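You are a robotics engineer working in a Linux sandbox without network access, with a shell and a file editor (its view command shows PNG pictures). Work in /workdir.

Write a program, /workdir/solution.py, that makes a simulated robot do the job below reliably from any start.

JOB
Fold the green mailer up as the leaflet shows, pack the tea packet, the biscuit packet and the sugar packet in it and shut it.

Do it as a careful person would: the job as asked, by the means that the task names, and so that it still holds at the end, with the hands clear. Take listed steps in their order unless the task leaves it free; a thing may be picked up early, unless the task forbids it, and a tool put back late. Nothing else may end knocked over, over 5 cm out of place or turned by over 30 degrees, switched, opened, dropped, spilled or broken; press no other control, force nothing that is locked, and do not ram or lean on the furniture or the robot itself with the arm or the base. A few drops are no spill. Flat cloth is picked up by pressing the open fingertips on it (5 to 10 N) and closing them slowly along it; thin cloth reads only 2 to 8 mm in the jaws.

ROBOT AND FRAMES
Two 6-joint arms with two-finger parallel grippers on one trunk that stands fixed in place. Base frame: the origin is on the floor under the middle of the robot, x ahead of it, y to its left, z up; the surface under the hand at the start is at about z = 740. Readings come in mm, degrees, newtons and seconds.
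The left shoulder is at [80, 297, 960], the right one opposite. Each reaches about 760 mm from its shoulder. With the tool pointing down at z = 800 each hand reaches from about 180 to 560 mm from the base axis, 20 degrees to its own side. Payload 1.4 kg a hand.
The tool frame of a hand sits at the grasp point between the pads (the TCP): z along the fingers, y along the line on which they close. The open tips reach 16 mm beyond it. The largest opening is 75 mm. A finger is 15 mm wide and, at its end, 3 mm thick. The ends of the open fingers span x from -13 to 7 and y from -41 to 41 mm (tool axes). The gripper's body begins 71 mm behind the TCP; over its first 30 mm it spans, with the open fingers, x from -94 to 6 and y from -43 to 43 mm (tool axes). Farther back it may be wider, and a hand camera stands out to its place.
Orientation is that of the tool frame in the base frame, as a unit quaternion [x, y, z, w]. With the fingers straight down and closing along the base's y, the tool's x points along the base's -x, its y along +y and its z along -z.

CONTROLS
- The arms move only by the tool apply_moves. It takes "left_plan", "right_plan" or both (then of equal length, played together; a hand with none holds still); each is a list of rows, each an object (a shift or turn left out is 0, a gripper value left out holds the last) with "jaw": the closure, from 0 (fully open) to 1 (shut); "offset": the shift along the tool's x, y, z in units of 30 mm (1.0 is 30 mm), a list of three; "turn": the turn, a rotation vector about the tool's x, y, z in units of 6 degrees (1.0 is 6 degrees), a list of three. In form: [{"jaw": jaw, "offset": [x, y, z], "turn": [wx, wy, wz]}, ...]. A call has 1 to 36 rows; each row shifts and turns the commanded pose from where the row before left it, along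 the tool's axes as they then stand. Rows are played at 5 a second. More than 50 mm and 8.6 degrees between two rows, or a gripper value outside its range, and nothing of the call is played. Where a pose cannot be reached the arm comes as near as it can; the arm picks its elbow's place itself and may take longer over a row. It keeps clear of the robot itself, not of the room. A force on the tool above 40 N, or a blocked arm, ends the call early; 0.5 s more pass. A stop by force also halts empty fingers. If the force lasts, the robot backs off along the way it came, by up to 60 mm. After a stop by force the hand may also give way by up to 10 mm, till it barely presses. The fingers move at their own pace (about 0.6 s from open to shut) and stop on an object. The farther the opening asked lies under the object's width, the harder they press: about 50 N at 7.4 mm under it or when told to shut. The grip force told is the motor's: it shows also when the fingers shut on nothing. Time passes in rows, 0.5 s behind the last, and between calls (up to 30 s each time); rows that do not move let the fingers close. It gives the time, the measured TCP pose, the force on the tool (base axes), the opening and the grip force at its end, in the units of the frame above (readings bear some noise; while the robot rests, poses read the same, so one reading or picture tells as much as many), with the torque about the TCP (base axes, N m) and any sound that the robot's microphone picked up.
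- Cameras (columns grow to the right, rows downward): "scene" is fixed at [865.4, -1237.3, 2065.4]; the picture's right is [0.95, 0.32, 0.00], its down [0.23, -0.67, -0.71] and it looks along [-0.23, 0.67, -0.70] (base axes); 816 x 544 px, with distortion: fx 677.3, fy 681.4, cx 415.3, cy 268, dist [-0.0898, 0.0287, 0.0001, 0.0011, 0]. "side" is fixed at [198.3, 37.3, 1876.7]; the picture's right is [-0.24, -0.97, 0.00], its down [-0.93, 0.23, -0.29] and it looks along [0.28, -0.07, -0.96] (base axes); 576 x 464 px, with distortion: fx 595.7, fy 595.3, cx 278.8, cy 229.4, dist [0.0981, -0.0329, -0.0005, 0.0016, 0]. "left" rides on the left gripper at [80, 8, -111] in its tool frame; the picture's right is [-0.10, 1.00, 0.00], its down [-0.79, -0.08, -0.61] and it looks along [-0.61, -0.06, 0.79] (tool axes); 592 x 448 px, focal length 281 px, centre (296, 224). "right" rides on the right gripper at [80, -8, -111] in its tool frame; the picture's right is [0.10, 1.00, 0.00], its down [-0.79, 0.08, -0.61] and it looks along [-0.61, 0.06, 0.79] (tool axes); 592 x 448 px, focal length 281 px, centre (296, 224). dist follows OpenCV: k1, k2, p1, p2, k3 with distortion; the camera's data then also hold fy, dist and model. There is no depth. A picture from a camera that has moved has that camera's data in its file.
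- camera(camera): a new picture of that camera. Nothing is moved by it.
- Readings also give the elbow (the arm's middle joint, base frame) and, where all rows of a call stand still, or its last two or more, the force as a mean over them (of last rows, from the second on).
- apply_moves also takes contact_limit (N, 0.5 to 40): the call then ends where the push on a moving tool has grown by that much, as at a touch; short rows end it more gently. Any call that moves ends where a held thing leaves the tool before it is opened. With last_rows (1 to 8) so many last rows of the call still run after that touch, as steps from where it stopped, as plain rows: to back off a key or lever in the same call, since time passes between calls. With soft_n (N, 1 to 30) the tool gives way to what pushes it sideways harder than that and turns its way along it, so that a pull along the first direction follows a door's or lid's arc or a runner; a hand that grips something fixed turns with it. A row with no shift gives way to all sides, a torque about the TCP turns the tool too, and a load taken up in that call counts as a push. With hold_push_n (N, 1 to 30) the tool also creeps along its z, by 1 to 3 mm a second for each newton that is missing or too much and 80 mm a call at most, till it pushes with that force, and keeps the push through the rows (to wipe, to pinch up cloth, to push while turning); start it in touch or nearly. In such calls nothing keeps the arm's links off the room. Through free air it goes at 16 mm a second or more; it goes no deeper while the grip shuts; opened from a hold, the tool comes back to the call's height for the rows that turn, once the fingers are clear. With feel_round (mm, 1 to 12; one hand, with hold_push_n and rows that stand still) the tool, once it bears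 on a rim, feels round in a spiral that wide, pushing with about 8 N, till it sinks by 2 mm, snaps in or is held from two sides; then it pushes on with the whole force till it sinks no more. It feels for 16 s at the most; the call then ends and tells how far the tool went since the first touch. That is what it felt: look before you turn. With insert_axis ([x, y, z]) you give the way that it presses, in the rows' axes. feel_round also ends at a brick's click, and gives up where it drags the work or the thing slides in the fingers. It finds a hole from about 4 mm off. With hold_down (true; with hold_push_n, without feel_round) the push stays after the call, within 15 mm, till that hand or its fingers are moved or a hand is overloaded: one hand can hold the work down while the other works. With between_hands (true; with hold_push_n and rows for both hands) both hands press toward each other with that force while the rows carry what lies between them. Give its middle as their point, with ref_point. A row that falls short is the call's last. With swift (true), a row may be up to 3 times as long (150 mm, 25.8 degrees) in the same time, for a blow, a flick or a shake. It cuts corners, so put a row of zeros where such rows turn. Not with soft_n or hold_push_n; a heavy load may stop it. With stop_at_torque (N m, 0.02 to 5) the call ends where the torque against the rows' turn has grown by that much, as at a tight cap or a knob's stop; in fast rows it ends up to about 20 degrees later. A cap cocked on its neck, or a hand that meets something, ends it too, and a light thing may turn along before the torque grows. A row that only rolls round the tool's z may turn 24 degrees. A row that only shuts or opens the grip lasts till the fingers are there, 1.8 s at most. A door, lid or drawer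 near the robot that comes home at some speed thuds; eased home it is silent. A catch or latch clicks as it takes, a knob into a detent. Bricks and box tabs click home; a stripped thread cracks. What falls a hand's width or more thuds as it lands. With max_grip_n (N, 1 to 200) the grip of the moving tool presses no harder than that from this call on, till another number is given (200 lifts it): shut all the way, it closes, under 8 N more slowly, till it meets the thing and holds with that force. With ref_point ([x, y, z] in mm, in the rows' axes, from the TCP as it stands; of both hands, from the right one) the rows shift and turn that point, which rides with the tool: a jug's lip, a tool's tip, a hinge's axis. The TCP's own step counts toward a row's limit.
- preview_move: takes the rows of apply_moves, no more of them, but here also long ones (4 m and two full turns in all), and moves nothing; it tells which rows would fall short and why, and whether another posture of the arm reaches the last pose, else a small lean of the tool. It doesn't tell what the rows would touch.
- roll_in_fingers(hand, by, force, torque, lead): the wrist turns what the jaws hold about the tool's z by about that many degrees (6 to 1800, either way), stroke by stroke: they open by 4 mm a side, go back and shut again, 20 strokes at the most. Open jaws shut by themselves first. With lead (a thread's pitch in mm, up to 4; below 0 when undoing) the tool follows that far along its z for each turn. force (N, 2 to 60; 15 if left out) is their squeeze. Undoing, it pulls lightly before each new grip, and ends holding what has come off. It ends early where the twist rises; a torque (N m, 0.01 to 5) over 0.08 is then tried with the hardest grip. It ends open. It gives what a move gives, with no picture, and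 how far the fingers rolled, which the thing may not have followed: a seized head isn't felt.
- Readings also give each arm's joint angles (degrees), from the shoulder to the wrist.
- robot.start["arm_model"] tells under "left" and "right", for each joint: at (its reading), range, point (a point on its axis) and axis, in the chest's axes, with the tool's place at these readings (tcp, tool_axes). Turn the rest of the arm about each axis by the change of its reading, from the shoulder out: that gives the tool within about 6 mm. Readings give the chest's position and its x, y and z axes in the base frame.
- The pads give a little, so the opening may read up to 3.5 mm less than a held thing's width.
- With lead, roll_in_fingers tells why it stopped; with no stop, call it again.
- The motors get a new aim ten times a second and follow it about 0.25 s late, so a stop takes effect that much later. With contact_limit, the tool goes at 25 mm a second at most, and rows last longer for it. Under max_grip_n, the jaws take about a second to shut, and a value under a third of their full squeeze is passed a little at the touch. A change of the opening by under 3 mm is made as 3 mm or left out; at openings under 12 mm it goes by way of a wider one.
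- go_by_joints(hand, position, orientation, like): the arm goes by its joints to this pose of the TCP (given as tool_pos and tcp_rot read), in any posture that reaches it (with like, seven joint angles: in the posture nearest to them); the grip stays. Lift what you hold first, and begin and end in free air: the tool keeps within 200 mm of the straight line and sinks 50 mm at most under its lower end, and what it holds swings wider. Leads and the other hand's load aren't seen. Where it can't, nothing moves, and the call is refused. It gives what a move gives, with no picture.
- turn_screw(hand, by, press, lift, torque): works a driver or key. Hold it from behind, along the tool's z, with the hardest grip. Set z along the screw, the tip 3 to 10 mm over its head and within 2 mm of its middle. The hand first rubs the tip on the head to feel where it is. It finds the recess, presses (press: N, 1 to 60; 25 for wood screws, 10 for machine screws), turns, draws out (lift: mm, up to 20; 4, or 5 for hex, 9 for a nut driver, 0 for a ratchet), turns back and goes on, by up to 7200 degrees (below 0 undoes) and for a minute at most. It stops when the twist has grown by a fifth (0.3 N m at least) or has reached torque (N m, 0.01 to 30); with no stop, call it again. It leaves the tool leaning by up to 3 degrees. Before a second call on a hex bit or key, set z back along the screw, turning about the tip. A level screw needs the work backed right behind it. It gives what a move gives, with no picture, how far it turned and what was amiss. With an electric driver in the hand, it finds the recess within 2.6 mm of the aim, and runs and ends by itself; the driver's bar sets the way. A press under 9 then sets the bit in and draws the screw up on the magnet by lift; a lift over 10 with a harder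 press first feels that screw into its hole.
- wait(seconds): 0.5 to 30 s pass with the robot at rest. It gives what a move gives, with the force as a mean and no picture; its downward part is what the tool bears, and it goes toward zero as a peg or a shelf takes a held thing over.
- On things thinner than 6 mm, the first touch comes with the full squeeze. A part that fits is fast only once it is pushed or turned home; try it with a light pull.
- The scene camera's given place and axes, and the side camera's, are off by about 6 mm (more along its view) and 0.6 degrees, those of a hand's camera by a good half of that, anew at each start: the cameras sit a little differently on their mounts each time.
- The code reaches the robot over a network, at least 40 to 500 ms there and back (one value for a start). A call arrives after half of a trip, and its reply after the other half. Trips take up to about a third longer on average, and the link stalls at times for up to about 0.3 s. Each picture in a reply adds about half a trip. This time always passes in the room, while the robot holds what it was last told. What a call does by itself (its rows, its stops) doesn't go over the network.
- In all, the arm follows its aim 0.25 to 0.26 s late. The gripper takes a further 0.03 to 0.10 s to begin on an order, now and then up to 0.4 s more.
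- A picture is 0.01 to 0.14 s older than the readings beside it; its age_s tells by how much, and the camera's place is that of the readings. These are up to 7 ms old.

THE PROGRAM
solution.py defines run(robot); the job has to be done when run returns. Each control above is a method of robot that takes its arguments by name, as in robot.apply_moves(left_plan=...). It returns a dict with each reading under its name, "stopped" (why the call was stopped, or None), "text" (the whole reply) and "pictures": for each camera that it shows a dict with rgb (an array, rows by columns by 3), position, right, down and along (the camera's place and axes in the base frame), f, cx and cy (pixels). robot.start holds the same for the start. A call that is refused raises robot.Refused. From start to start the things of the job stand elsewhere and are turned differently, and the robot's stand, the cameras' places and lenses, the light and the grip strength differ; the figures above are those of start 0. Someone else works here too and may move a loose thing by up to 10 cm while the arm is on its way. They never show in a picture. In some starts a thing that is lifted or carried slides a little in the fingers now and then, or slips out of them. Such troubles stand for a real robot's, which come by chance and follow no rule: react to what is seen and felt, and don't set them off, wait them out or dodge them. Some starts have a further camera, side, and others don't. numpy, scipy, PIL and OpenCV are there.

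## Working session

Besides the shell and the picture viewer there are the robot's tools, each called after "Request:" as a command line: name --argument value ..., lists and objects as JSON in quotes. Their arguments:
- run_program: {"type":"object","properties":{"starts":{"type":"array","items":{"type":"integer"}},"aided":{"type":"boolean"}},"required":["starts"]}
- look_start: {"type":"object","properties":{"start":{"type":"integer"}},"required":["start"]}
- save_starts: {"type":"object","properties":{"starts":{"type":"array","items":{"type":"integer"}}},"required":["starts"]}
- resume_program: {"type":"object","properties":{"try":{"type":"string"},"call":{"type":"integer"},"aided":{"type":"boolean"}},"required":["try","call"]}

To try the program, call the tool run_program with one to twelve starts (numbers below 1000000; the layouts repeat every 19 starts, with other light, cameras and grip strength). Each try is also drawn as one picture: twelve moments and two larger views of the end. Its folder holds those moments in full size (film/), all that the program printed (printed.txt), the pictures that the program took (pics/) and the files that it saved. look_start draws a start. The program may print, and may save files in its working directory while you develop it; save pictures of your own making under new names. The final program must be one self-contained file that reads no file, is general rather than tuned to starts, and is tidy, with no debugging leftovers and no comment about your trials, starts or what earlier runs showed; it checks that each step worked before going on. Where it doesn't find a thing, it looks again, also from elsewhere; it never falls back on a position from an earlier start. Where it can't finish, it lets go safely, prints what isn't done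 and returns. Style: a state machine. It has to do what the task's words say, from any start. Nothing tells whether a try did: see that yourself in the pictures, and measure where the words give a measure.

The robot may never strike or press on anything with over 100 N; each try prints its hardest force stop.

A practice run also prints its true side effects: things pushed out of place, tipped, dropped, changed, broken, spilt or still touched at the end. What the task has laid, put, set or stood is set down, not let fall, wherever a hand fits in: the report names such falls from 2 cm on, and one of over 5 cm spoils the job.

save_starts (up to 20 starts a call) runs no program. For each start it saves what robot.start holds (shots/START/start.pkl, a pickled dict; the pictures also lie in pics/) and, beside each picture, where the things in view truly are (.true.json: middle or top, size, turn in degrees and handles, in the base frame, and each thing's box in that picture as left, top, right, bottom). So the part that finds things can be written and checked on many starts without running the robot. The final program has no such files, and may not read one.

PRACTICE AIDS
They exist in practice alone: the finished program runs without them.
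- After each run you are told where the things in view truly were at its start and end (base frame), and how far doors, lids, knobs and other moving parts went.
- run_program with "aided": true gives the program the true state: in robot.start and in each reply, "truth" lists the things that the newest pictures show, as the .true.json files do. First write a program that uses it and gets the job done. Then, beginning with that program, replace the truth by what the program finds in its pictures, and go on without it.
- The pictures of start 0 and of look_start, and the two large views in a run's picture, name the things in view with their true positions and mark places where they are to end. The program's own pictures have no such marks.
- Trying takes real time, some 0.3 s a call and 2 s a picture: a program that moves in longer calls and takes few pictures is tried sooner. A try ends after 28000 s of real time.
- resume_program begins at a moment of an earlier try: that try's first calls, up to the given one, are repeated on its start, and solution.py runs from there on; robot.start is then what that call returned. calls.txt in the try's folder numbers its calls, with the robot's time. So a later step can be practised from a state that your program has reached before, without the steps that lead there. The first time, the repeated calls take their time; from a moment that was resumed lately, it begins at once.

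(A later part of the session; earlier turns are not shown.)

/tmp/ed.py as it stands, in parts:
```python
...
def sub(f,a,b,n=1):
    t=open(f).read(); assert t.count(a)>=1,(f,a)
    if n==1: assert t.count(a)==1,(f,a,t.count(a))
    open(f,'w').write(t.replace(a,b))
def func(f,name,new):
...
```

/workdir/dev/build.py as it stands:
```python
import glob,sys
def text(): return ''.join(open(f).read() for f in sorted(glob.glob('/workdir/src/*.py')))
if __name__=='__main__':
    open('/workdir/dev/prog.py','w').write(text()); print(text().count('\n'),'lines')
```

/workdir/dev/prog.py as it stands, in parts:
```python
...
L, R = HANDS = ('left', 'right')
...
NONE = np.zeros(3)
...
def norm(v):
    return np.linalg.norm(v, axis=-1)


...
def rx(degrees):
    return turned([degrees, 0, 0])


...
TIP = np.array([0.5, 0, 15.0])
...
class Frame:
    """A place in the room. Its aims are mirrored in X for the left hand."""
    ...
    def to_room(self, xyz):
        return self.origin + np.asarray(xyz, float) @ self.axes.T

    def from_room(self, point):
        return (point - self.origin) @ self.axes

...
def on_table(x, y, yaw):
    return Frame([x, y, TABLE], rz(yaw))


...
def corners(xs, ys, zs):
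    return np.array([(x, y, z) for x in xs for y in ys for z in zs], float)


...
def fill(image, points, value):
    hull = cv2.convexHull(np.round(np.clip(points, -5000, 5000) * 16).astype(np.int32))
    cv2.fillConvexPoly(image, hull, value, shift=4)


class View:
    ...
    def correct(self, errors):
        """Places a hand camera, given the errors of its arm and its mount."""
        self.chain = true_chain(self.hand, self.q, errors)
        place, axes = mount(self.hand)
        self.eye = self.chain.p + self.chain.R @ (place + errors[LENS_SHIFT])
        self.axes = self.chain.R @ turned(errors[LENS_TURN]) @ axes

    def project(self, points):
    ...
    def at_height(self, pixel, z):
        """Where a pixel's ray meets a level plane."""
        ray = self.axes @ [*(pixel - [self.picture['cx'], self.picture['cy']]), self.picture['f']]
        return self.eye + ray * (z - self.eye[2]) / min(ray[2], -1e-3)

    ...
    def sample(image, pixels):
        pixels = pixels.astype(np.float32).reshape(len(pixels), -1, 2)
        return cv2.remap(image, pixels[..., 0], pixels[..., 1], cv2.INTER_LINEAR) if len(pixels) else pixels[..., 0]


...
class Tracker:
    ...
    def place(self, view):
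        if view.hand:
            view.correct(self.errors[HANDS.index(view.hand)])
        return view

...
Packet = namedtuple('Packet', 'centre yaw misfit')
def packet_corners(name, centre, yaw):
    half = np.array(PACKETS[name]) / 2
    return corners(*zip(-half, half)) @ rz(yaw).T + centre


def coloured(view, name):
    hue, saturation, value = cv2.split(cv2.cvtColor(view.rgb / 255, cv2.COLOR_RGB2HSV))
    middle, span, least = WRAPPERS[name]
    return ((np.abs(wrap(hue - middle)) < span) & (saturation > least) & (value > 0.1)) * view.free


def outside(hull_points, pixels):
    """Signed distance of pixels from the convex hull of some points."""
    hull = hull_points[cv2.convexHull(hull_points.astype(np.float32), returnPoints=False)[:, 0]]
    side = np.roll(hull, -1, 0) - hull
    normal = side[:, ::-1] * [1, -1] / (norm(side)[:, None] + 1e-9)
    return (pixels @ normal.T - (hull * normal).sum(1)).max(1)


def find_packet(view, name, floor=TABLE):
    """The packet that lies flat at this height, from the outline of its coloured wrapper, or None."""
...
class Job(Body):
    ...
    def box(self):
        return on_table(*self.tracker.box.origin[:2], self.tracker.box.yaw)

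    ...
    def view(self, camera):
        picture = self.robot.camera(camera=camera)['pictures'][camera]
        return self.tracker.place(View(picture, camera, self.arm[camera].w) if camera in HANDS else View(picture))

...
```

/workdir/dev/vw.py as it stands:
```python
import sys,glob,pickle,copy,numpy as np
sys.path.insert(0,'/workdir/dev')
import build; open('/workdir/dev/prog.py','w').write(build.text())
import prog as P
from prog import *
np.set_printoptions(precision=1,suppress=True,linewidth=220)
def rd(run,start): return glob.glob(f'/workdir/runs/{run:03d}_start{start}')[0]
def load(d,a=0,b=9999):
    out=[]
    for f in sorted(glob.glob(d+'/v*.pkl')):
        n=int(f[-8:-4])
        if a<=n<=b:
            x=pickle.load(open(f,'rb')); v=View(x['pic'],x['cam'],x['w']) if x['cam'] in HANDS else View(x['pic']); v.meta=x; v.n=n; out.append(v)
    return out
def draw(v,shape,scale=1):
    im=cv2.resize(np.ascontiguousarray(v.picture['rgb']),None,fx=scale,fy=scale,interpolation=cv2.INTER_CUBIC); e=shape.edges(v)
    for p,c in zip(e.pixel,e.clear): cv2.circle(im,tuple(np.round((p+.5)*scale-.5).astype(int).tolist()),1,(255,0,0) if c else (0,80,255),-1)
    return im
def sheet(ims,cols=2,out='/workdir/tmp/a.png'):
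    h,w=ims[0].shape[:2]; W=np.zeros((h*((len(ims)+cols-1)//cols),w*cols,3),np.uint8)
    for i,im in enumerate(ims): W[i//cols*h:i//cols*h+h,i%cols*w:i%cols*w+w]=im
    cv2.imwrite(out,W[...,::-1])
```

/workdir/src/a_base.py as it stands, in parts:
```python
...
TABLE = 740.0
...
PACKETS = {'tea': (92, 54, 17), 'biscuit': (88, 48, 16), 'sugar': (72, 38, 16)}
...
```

View /workdir/tmp/a.png

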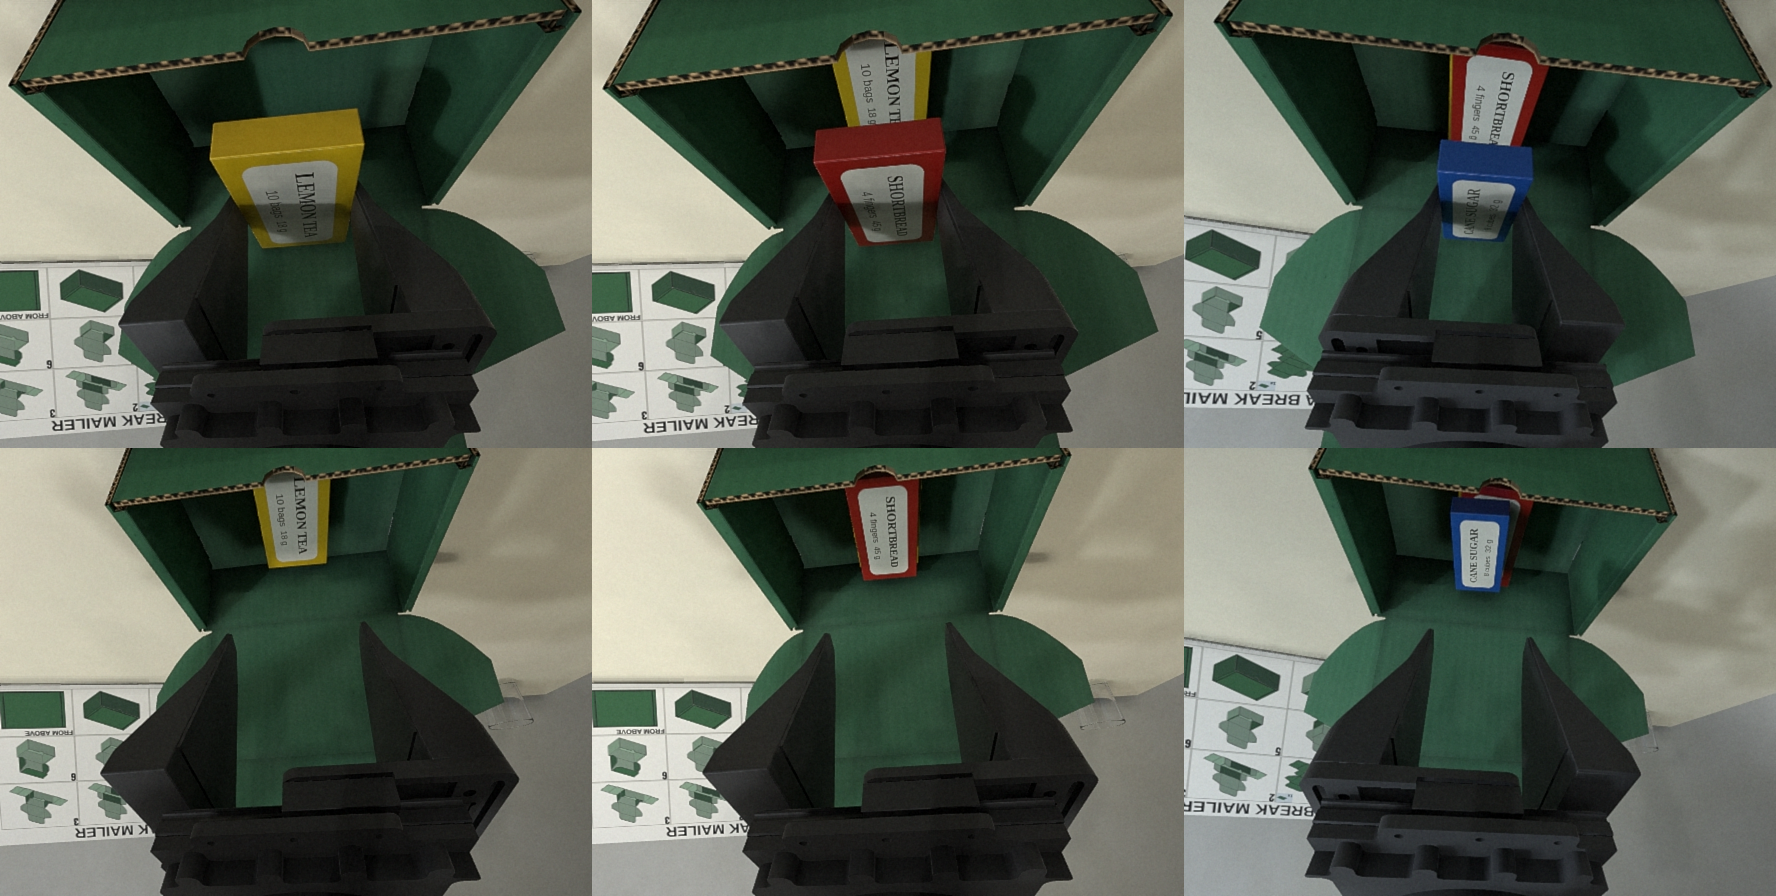

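```bash
cd /workdir; cat > /tmp/v2.py <<'E'
import sys,pickle,glob; sys.path.insert(0,'/workdir/dev')
from vw import *
d=rd(83,1)
job=pickle.load(open(sorted(glob.glob(d+'/s04*.pkl'))[-1],'rb'))['job']; box=job['tracker'].box; print(box.origin,box.yaw)
for n,name,z in ((482,'tea',90),(501,'biscuit',90),(515,'sugar',90),(487,'tea',3),(506,'biscuit',20),(520,'sugar',36)):
    v=load(d,n,n)[0]; v.correct(v.meta['errors'][HANDS.index(v.hand)])
    for dz in (0,-8):
        p=find_packet(v,name,TABLE+z+dz)
        print(n,name,dz,p, v.meta['pk'][name], None if not p else (p.centre-box.origin)@box.axes)
    print('   counts',{k:int(coloured(v,k).sum()) for k in PACKETS})
E
python3 /tmp/v2.py; sed -n 140,257p src/a_base.py
```

```text
[411.3   0.7 739.9] -88.58276744367727
482 tea 0 None (417.0, 2.0, 834.0, 1.0, 1) None
482 tea -8 None (417.0, 2.0, 834.0, 1.0, 1) None
   counts {'tea': 8143, 'biscuit': 0, 'sugar': 0}
501 biscuit 0 None (419.0, 2.0, 832.0, 1.0, 1) None
501 biscuit -8 None (419.0, 2.0, 832.0, 1.0, 1) None
   counts {'tea': 2003, 'biscuit': 6015, 'sugar': 0}
515 sugar 0 None (420.0, -1.0, 835.0, -179.0, 1) None
515 sugar -8 None (420.0, -1.0, 835.0, -179.0, 1) None
   counts {'tea': 225, 'biscuit': 2822, 'sugar': 3497}
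487 tea 0 None (417.0, 4.0, 751.0, 0.0, 0) None
487 tea -8 None (417.0, 4.0, 751.0, 0.0, 0) None
   counts {'tea': 2039, 'biscuit': 0, 'sugar': 0}
506 biscuit 0 Packet(centre=array([425.4,   1.8, 768. ]), yaw=np.float64(-0.15963871430821372), misfit=np.float64(1.812651998831916)) (420.0, 3.0, 768.0, 0.0, 0) [-0.8 14.1 28.2]
506 biscuit -8 Packet(centre=array([429.9,   1.8, 760. ]), yaw=np.float64(-0.42713747015481957), misfit=np.float64(2.168249858916547)) (420.0, 3.0, 768.0, 0.0, 0) [-0.6 18.6 20.2]
   counts {'tea': 50, 'biscuit': 2468, 'sugar': 0}
520 sugar 0 Packet(centre=array([418. ,   0.1, 784. ]), yaw=np.float64(184.30977739049357), misfit=np.float64(1.5776797275094399)) (421.0, -2.0, 784.0, -175.0, 0) [ 0.7  6.6 44.2]
520 sugar -8 None (421.0, -2.0, 784.0, -175.0, 0) None
   counts {'tea': 12, 'biscuit': 749, 'sugar': 2830}
Aim = namedtuple('Aim', 'p R w force contact', defaults=[TIP])


def tool(tilt, azimuth, roll):
    """Tool axes: fingers down, rolled, leant toward -X by tilt, and that lean swung about Z."""
    return rz(azimuth) @ ry(tilt) @ rz(roll) @ np.diag([1.0, -1, -1])


def axes_of(attitude):
    return tool(*attitude) if np.ndim(attitude) == 1 else attitude


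def fingertip(aim):
    return aim.p + aim.R @ TIP


def blend(a, b, share):
    axes = a.R @ turned(turn_between(a.R, b.R) * share)
    tip = fingertip(a) + (fingertip(b) - fingertip(a)) * share
    return Aim(tip - axes @ TIP, axes, *(x + (y - x) * share for x, y in zip(a[2:], b[2:])))


def raised(aim, height):
    return aim._replace(p=aim.p + height * UP, force=NONE)


def clearance(attitude, opening=0, finger=0, toward=-UP):
    """How far the fingers' ends stand out in a direction beyond the point that is aimed."""
    across = (0, 2 * finger) if finger and opening > 5 else (-opening / 2 - 2, opening / 2 + 2)
    return max(axes_of(attitude) @ ([x, y, 16] - TIP) @ toward for x in (-4.5, 6.5) for y in across)


class Frame:
    """A place in the room. Its aims are mirrored in X for the left hand."""

    def __init__(self, origin, axes):
        self.origin, self.axes = np.array(origin, float), axes

    @property
    def yaw(self):
        return np.degrees(np.arctan2(self.axes[1, 0], self.axes[0, 0]))

    def to_room(self, xyz):
        return self.origin + np.asarray(xyz, float) @ self.axes.T

    def from_room(self, point):
        return (point - self.origin) @ self.axes

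    def aim(self, hand, xyz, attitude, opening=0, force=NONE, finger=0):
        """Puts the point between the fingertips, or with finger (1 or -1) the tip of one finger, at xyz."""
        flip = -SIDE[hand]
        mirror = self.axes @ np.diag([flip, 1.0, 1])
        axes = mirror @ axes_of(attitude) @ np.diag([1.0, flip, 1])
        point = TIP + [0, flip * finger * opening / 2, 0]
        return Aim(self.origin + mirror @ xyz - axes @ point, axes, opening, mirror @ force)

    def tip_of(self, hand, aim, finger=0):
        flip = -SIDE[hand]
        return self.from_room(aim.p + aim.R @ (TIP + [0, flip * finger * aim.w / 2, 0])) * [flip, 1, 1]


def on_table(x, y, yaw):
    return Frame([x, y, TABLE], rz(yaw))


ROOM = on_table(0, 0, -90)


# ---------------------------------------------------------------- the mailer and the packets

CARD = 3.0
Panel = namedtuple('Panel', 'parent pivot axis outline')


def cut_blank():
    """The panels as they lie in the flat blank, each with the crease that joins it to its parent."""
    def whole(half):
        return np.array(half + [(-x, y) for x, y in half[::-1]], float)

    panels = {
        'floor': Panel(None, None, None, whole([(93.3, -59), (93.3, 59)])),
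        'front': Panel('floor', (0, -59), (-1, 0), whole([(90, -131), (90, -59)])),
        'back': Panel('floor', (0, 59), (1, 0), whole([(90, 59), (90, 132)])),
        'lid': Panel('back', (0, 132), (1, 0), whole([(82, 132), (82, 246.5)])),
        'tuck': Panel('lid', (0, 246.5), (1, 0),
                      whole([(77, 246.5), (77, 294), (75.5, 301.5), (71, 308), (64.5, 312.5), (57, 314)]))}
    sides = (
        ('outer', 'floor', [(93.3, -60), (166.5, -60), (166.5, 60), (93.3, 60)]),
        ('rim', 'outer', [(166.5, -56), (173, -56), (173, 56), (166.5, 56)]),
        ('inner', 'rim', [(173, -56), (245, -53.5), (245, 53.5), (173, 56)]),
        ('front ear', 'front', [(90, -129), (119.5, -128), (144, -114.5), (144, -68), (139, -63), (90, -62.5)]),
        ('back ear', 'back', [(90, 62.5), (139, 63), (144, 68), (144, 114.5), (119.5, 128), (90, 129)]),
        ('wing', 'lid', [(82, 135), (92, 137), (101, 140.5), (112, 146.5), (122, 154), (131, 163.5), (146, 183),
                         (146, 217.5), (82, 240)]))
    for hand in HANDS:
        flip = -SIDE[hand]
        for name, parent, outline in sides:
            panels[f'{hand} {name}'] = Panel(parent if parent in panels else f'{hand} {parent}',
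                                             (flip * outline[0][0], 0), (0, -flip),
                                             np.array(outline, float)[::flip] * [flip, 1])
    return panels


PANELS = cut_blank()
CREASES = list(PANELS)[1:]
PACKETS = {'tea': (92, 54, 17), 'biscuit': (88, 48, 16), 'sugar': (72, 38, 16)}


def fold(angles, box=Frame(NONE, np.eye(3))):
    """For each panel, the frame that takes its points from the flat blank to where these crease angles put them."""
    frames = {'floor': box}
    for name in CREASES:
        panel, angle = PANELS[name], angles.get(name, 0)
        frames[name] = parent = frames[panel.parent]
        if angle:
            turn, pivot = turned(angle * np.array([*panel.axis, 0])), np.array([*panel.pivot, CARD / 2])
            frames[name] = Frame(parent.to_room(pivot - turn @ pivot), parent.axes @ turn)
    return frames
```

```bash
cd /workdir; cat dev/ed.py; cat > /tmp/e1.py <<'E'
import sys; sys.path.insert(0,'/workdir/dev')
from ed import *
func(B,'find_packet','''def wrapper_outlines(view, name):
    """The largest patches of a wrapper's colour: for each, the unhidden part of its convex outline, and its area."""
    mask, unhidden = coloured(view, name), cv2.erode(view.free, np.ones((7, 7), np.uint8))
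    count, labels = cv2.connectedComponents(cv2.dilate(mask, np.ones((5, 5), np.uint8)))
    sizes = np.bincount(labels[mask > 0], minlength=count)
    for label in np.argsort(-sizes)[:min(4, (sizes >= 30).sum())]:
        blob = np.zeros_like(mask)
        fill(blob, np.argwhere((labels == label) & (mask > 0))[:, ::-1], 1)
        border = cv2.findContours(blob, cv2.RETR_EXTERNAL, cv2.CHAIN_APPROX_NONE)[0][0][:, 0].astype(float)
        border = border[view.sample(unhidden, border)[:, 0] > 0]
        if len(border) >= 20:
            yield border, blob.sum()


def find_packet(view, name):
    """The packet that lies flat on the table, from the outline of its coloured wrapper, or None."""
    z, found = TABLE + PACKETS[name][2] / 2, []
    for border, size in wrapper_outlines(view, name):
        start = view.at_height(border.mean(0), z)
        if not (100 < start[0] < 850 and abs(start[1]) < 700):
            continue

        def outline(x):
            return view.project(packet_corners(name, [*x[:2], z], x[2]))

        best = min((least_squares(lambda x: outside(outline(x), border) + 0.5, [*start[:2], yaw], loss='soft_l1', max_nfev=25)
                    for yaw in (0, 45, 90, 135)), key=lambda result: result.cost)
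        error = np.abs(best.fun).mean() * norm(start - view.eye) / view.picture['f']
        if size > 0.7 * cv2.contourArea(cv2.convexHull(outline(best.x).astype(np.float32))) and error < 2.5:
            found.append(Packet(np.array([*best.x[:2], z]), best.x[2], error))
    return min(found, key=lambda packet: packet.misfit, default=None)


def slip_of(view, name, place):
    """How a held packet has left its place: the shifts along X, Y and Z, and the turn about X. None if it isn't seen."""
    for border, _ in wrapper_outlines(view, name):
        def misfit(x):
            outline = view.project(place.to_room(packet_corners(name, NONE, 90) @ rx(x[3]).T + x[:3]))
            return np.r_[outside(outline, border) + 0.5, x / 3]

        best = least_squares(misfit, np.zeros(4), loss='soft_l1', max_nfev=40)
        if np.abs(best.fun).mean() < 3 and norm(best.x[:3]) < 35:
            return best.x
    return None
''')
E
python3 /tmp/e1.py; cat > /tmp/v2.py <<'E'
import sys,pickle,glob; sys.path.insert(0,'/workdir/dev')
from vw import *
d=rd(83,1)
job=pickle.load(open(sorted(glob.glob(d+'/s04*.pkl'))[-1],'rb'))['job']; box=on_table(*job['tracker'].box.origin[:2],job['tracker'].box.yaw); print(box.origin,box.yaw)
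for n,name,z in ((482,'tea',90),(501,'biscuit',90),(515,'sugar',90)):
    v=load(d,n,n)[0]; v.correct(v.meta['errors'][HANDS.index(v.hand)])
    print('tip',box.from_room(v.chain.p+v.chain.R@TIP))
    for dy,dz,a in ((0,0,0),(10,0,0),(-10,8,0),(0,5,12),(0,5,-12),(8,12,-20)):
        pl=Frame(box.to_room([0,3+dy,z+dz+PACKETS[name][2]/2]),box.axes@rx(a))
        print(n,name,(dy,dz,a),slip_of(v,name,pl), v.meta['pk'][name],v.meta['box'])
E
python3 /tmp/v2.py
```

```text
A,B,C,D,E,F=[f'/workdir/src/{x}.py' for x in ('a_base','b_vision','c_motion','d_packets','e_folding','f_machine')]
def sub(f,a,b,n=1):
    t=open(f).read(); assert t.count(a)>=1,(f,a)
    if n==1: assert t.count(a)==1,(f,a,t.count(a))
    open(f,'w').write(t.replace(a,b))
def func(f,name,new):
    "replace a whole top-level function or method"
    import re
    t=open(f).read(); m=re.search(r'^( *)def '+name+r'\(',t,re.M); assert m,name
    ind=len(m.group(1)); lines=t[m.start():].split('\n'); k=1
    while k<len(lines) and (not lines[k].strip() or len(lines[k])-len(lines[k].lstrip())>ind): k+=1
    while not lines[k-1].strip(): k-=1
    open(f,'w').write(t[:m.start()]+new.strip('\n')+'\n'+'\n'.join(lines[k:]))
[411.3   0.7 740. ] -88.58276744367727
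tip [-1.6  2.5 93.3]
482 tea (0, 0, 0) [ -1.6  -7.1 -21.7 -31.4] (417.0, 2.0, 834.0, 1.0, 1) (415.0, 2.0, 742.0, -88.0, 0)
482 tea (10, 0, 0) [ -1.6 -17.1 -21.7 -31.4] (417.0, 2.0, 834.0, 1.0, 1) (415.0, 2.0, 742.0, -88.0, 0)
482 tea (-10, 8, 0) [ -1.6   2.8 -29.6 -31.4] (417.0, 2.0, 834.0, 1.0, 1) (415.0, 2.0, 742.0, -88.0, 0)
482 tea (0, 5, 12) None (417.0, 2.0, 834.0, 1.0, 1) (415.0, 2.0, 742.0, -88.0, 0)
482 tea (0, 5, -12) [ -1.6  -1.4 -27.6 -19.4] (417.0, 2.0, 834.0, 1.0, 1) (415.0, 2.0, 742.0, -88.0, 0)
482 tea (8, 12, -20) None (417.0, 2.0, 834.0, 1.0, 1) (415.0, 2.0, 742.0, -88.0, 0)
tip [-1.9  1.5 92.1]
501 biscuit (0, 0, 0) [ -1.8  -6.6 -23.  -32.9] (419.0, 2.0, 832.0, 1.0, 1) (415.0, 3.0, 742.0, -89.0, 0)
501 biscuit (10, 0, 0) [ -1.8 -16.6 -23.  -32.9] (419.0, 2.0, 832.0, 1.0, 1) (415.0, 3.0, 742.0, -89.0, 0)
501 biscuit (-10, 8, 0) None (419.0, 2.0, 832.0, 1.0, 1) (415.0, 3.0, 742.0, -89.0, 0)
501 biscuit (0, 5, 12) [ -1.8 -17.  -27.3 -51.6] (419.0, 2.0, 832.0, 1.0, 1) (415.0, 3.0, 742.0, -89.0, 0)
501 biscuit (0, 5, -12) [ -1.8  -0.6 -28.7 -20.9] (419.0, 2.0, 832.0, 1.0, 1) (415.0, 3.0, 742.0, -89.0, 0)
501 biscuit (8, 12, -20) None (419.0, 2.0, 832.0, 1.0, 1) (415.0, 3.0, 742.0, -89.0, 0)
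tip [-0.4  1.9 94.6]
515 sugar (0, 0, 0) [ -0.1  -7.4 -17.5 -34. ] (420.0, -1.0, 835.0, -179.0, 1) (415.0, 2.0, 741.0, -89.0, 0)
515 sugar (10, 0, 0) [ -0.  -17.7 -17.3 -33.9] (420.0, -1.0, 835.0, -179.0, 1) (415.0, 2.0, 741.0, -89.0, 0)
515 sugar (-10, 8, 0) [ -0.    2.3 -25.3 -33.9] (420.0, -1.0, 835.0, -179.0, 1) (415.0, 2.0, 741.0, -89.0, 0)
515 sugar (0, 5, 12) [ -0.  -12.1 -20.3 -45.9] (420.0, -1.0, 835.0, -179.0, 1) (415.0, 2.0, 741.0, -89.0, 0)
515 sugar (0, 5, -12) [ -0.   -2.8 -23.4 -21.9] (420.0, -1.0, 835.0, -179.0, 1) (415.0, 2.0, 741.0, -89.0, 0)
515 sugar (8, 12, -20) [ -0.   -4.7 -32.9 -13.9] (420.0, -1.0, 835.0, -179.0, 1) (415.0, 2.0, 741.0, -89.0, 0)
```

```bash
cd /workdir; cat > /tmp/e2.py <<'E'
import sys; sys.path.insert(0,'/workdir/dev')
from ed import *
sub(B,'def wrapper_outlines(view, name):','def wrapper_outlines(view, name, gap=5):')
sub(B,'cv2.dilate(mask, np.ones((5, 5), np.uint8)))\n    sizes','cv2.dilate(mask, np.ones((gap, gap), np.uint8)))\n    sizes')
sub(B,'for border, _ in wrapper_outlines(view, name):','for border, _ in wrapper_outlines(view, name, 75):')
E
python3 /tmp/e2.py; python3 /tmp/v2.py; cat > /tmp/v3.py <<'E'
import sys,pickle,glob; sys.path.insert(0,'/workdir/dev')
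from vw import *
d=rd(83,1); ims=[]
for n,name,z in ((482,'tea',90),(501,'biscuit',90),(515,'sugar',90)):
    v=load(d,n,n)[0]; im=v.picture['rgb'].copy(); im[v.free==0]//=2; im[coloured(v,name)>0]=(255,0,255)
    for b,_ in wrapper_outlines(v,name,75): im[b[:,1].astype(int),b[:,0].astype(int)]=(0,255,255)
    ims.append(cv2.resize(im[80:300,180:400],None,fx=2,fy=2))
sheet(ims,3)
E
python3 /tmp/v3.py
```

```text
[411.3   0.7 740. ] -88.58276744367727
tip [-1.6  2.5 93.3]
482 tea (0, 0, 0) None (417.0, 2.0, 834.0, 1.0, 1) (415.0, 2.0, 742.0, -88.0, 0)
482 tea (10, 0, 0) None (417.0, 2.0, 834.0, 1.0, 1) (415.0, 2.0, 742.0, -88.0, 0)
482 tea (-10, 8, 0) None (417.0, 2.0, 834.0, 1.0, 1) (415.0, 2.0, 742.0, -88.0, 0)
482 tea (0, 5, 12) None (417.0, 2.0, 834.0, 1.0, 1) (415.0, 2.0, 742.0, -88.0, 0)
482 tea (0, 5, -12) None (417.0, 2.0, 834.0, 1.0, 1) (415.0, 2.0, 742.0, -88.0, 0)
482 tea (8, 12, -20) None (417.0, 2.0, 834.0, 1.0, 1) (415.0, 2.0, 742.0, -88.0, 0)
tip [-1.9  1.5 92.1]
501 biscuit (0, 0, 0) [-1.8  0.4 -3.4 -1.9] (419.0, 2.0, 832.0, 1.0, 1) (415.0, 3.0, 742.0, -89.0, 0)
501 biscuit (10, 0, 0) [-1.8 -9.6 -3.4 -1.9] (419.0, 2.0, 832.0, 1.0, 1) (415.0, 3.0, 742.0, -89.0, 0)
501 biscuit (-10, 8, 0) [ -1.8  10.4 -11.4  -1.9] (419.0, 2.0, 832.0, 1.0, 1) (415.0, 3.0, 742.0, -89.0, 0)
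501 biscuit (0, 5, 12) [ -1.8  -1.4  -8.3 -13.9] (419.0, 2.0, 832.0, 1.0, 1) (415.0, 3.0, 742.0, -89.0, 0)
501 biscuit (0, 5, -12) [-1.8  2.1 -8.1 10.1] (419.0, 2.0, 832.0, 1.0, 1) (415.0, 3.0, 742.0, -89.0, 0)
501 biscuit (8, 12, -20) [ -1.8  -1.9 -17.1  18.1] (419.0, 2.0, 832.0, 1.0, 1) (415.0, 3.0, 742.0, -89.0, 0)
tip [-0.4  1.9 94.6]
515 sugar (0, 0, 0) [-0.  -3.1  0.8 -1.8] (420.0, -1.0, 835.0, -179.0, 1) (415.0, 2.0, 741.0, -89.0, 0)
515 sugar (10, 0, 0) [ -0.  -13.1   0.8  -1.8] (420.0, -1.0, 835.0, -179.0, 1) (415.0, 2.0, 741.0, -89.0, 0)
515 sugar (-10, 8, 0) [ 0.   6.8 -7.2 -1.8] (420.0, -1.0, 835.0, -179.0, 1) (415.0, 2.0, 741.0, -89.0, 0)
515 sugar (0, 5, 12) [ -0.   -3.9  -3.5 -13.8] (420.0, -1.0, 835.0, -179.0, 1) (415.0, 2.0, 741.0, -89.0, 0)
515 sugar (0, 5, -12) [ 0.  -2.2 -4.8 10.2] (420.0, -1.0, 835.0, -179.0, 1) (415.0, 2.0, 741.0, -89.0, 0)
515 sugar (8, 12, -20) [ -0.   -6.6 -14.3  18.2] (420.0, -1.0, 835.0, -179.0, 1) (415.0, 2.0, 741.0, -89.0, 0)
```

View /workdir/tmp/a.png

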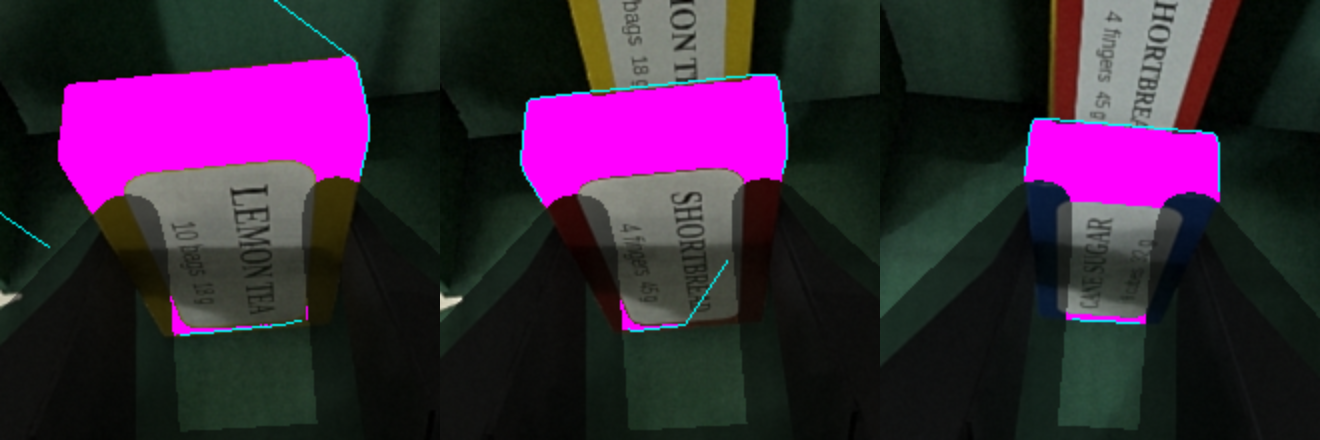

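```bash
cd /workdir; cat > /tmp/e3.py <<'E'
import sys; sys.path.insert(0,'/workdir/dev')
from ed import *
sub(B,'def wrapper_outlines(view, name, gap=5):','def wrapper_outlines(view, name):')
sub(B,'np.ones((gap, gap), np.uint8)','np.ones((5, 5), np.uint8)')
func(B,'slip_of','''def near_end(view, name):
    """The middle of the lower edge of a held packet's end that faces the hand's camera, or None."""
    for border, _ in wrapper_outlines(view, name):
        a, b = (view.at_height(border[np.argmin(border @ [side, 1])], TABLE) - view.eye for side in (1, -1))
        return view.eye + (a + b) / 2 * PACKETS[name][1] / max(norm(a - b), 1)
    return None
''')
E
python3 /tmp/e3.py; cat > /tmp/v2.py <<'E'
import sys,pickle,glob; sys.path.insert(0,'/workdir/dev')
from vw import *
d=rd(83,1)
job=pickle.load(open(sorted(glob.glob(d+'/s04*.pkl'))[-1],'rb'))['job']; box=on_table(*job['tracker'].box.origin[:2],job['tracker'].box.yaw); print(box.origin,box.yaw)
for n,name,z in ((482,'tea',90),(501,'biscuit',90),(515,'sugar',90)):
    v=load(d,n,n)[0]; v.correct(v.meta['errors'][HANDS.index(v.hand)])
    print('tip',box.from_room(v.chain.p+v.chain.R@TIP),'eye',box.from_room(v.eye),'end',box.from_room(near_end(v,name))+[0,PACKETS[name][0]/2,0], v.meta['pk'][name],v.meta['box'])
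for n,name,z in ((487,'tea',3),(506,'biscuit',20),(520,'sugar',36)):
    v=load(d,n,n)[0]; v.correct(v.meta['errors'][HANDS.index(v.hand)])
    print('eye',box.from_room(v.eye))
    m=np.zeros_like(v.free); fill(m,v.project(box.to_room(corners((-80,80),(-50,50),(75,)))),1)
    print({k:int((coloured(v,k)*m).sum()) for k in PACKETS})
E
python3 /tmp/v2.py
```

```text
[411.3   0.7 740. ] -88.58276744367727
tip [-1.6  2.5 93.3] eye [  -9.  -118.8  169.4] end [-2.1  4.6 88.1] (417.0, 2.0, 834.0, 1.0, 1) (415.0, 2.0, 742.0, -88.0, 0)
tip [-1.9  1.5 92.1] eye [  -9.3 -119.5  168.7] end [-2.2  5.7 86.3] (419.0, 2.0, 832.0, 1.0, 1) (415.0, 3.0, 742.0, -89.0, 0)
tip [-0.4  1.9 94.6] eye [   7.  -124.1  170.7] end [-0.5  2.3 90.4] (420.0, -1.0, 835.0, -179.0, 1) (415.0, 2.0, 741.0, -89.0, 0)
eye [  -8.8 -147.8  224.5]
{'tea': 1632, 'biscuit': 0, 'sugar': 0}
eye [  -9.1 -146.9  225. ]
{'tea': 46, 'biscuit': 1658, 'sugar': 0}
eye [   7.1 -151.8  223.3]
{'tea': 0, 'biscuit': 158, 'sugar': 2381}
```

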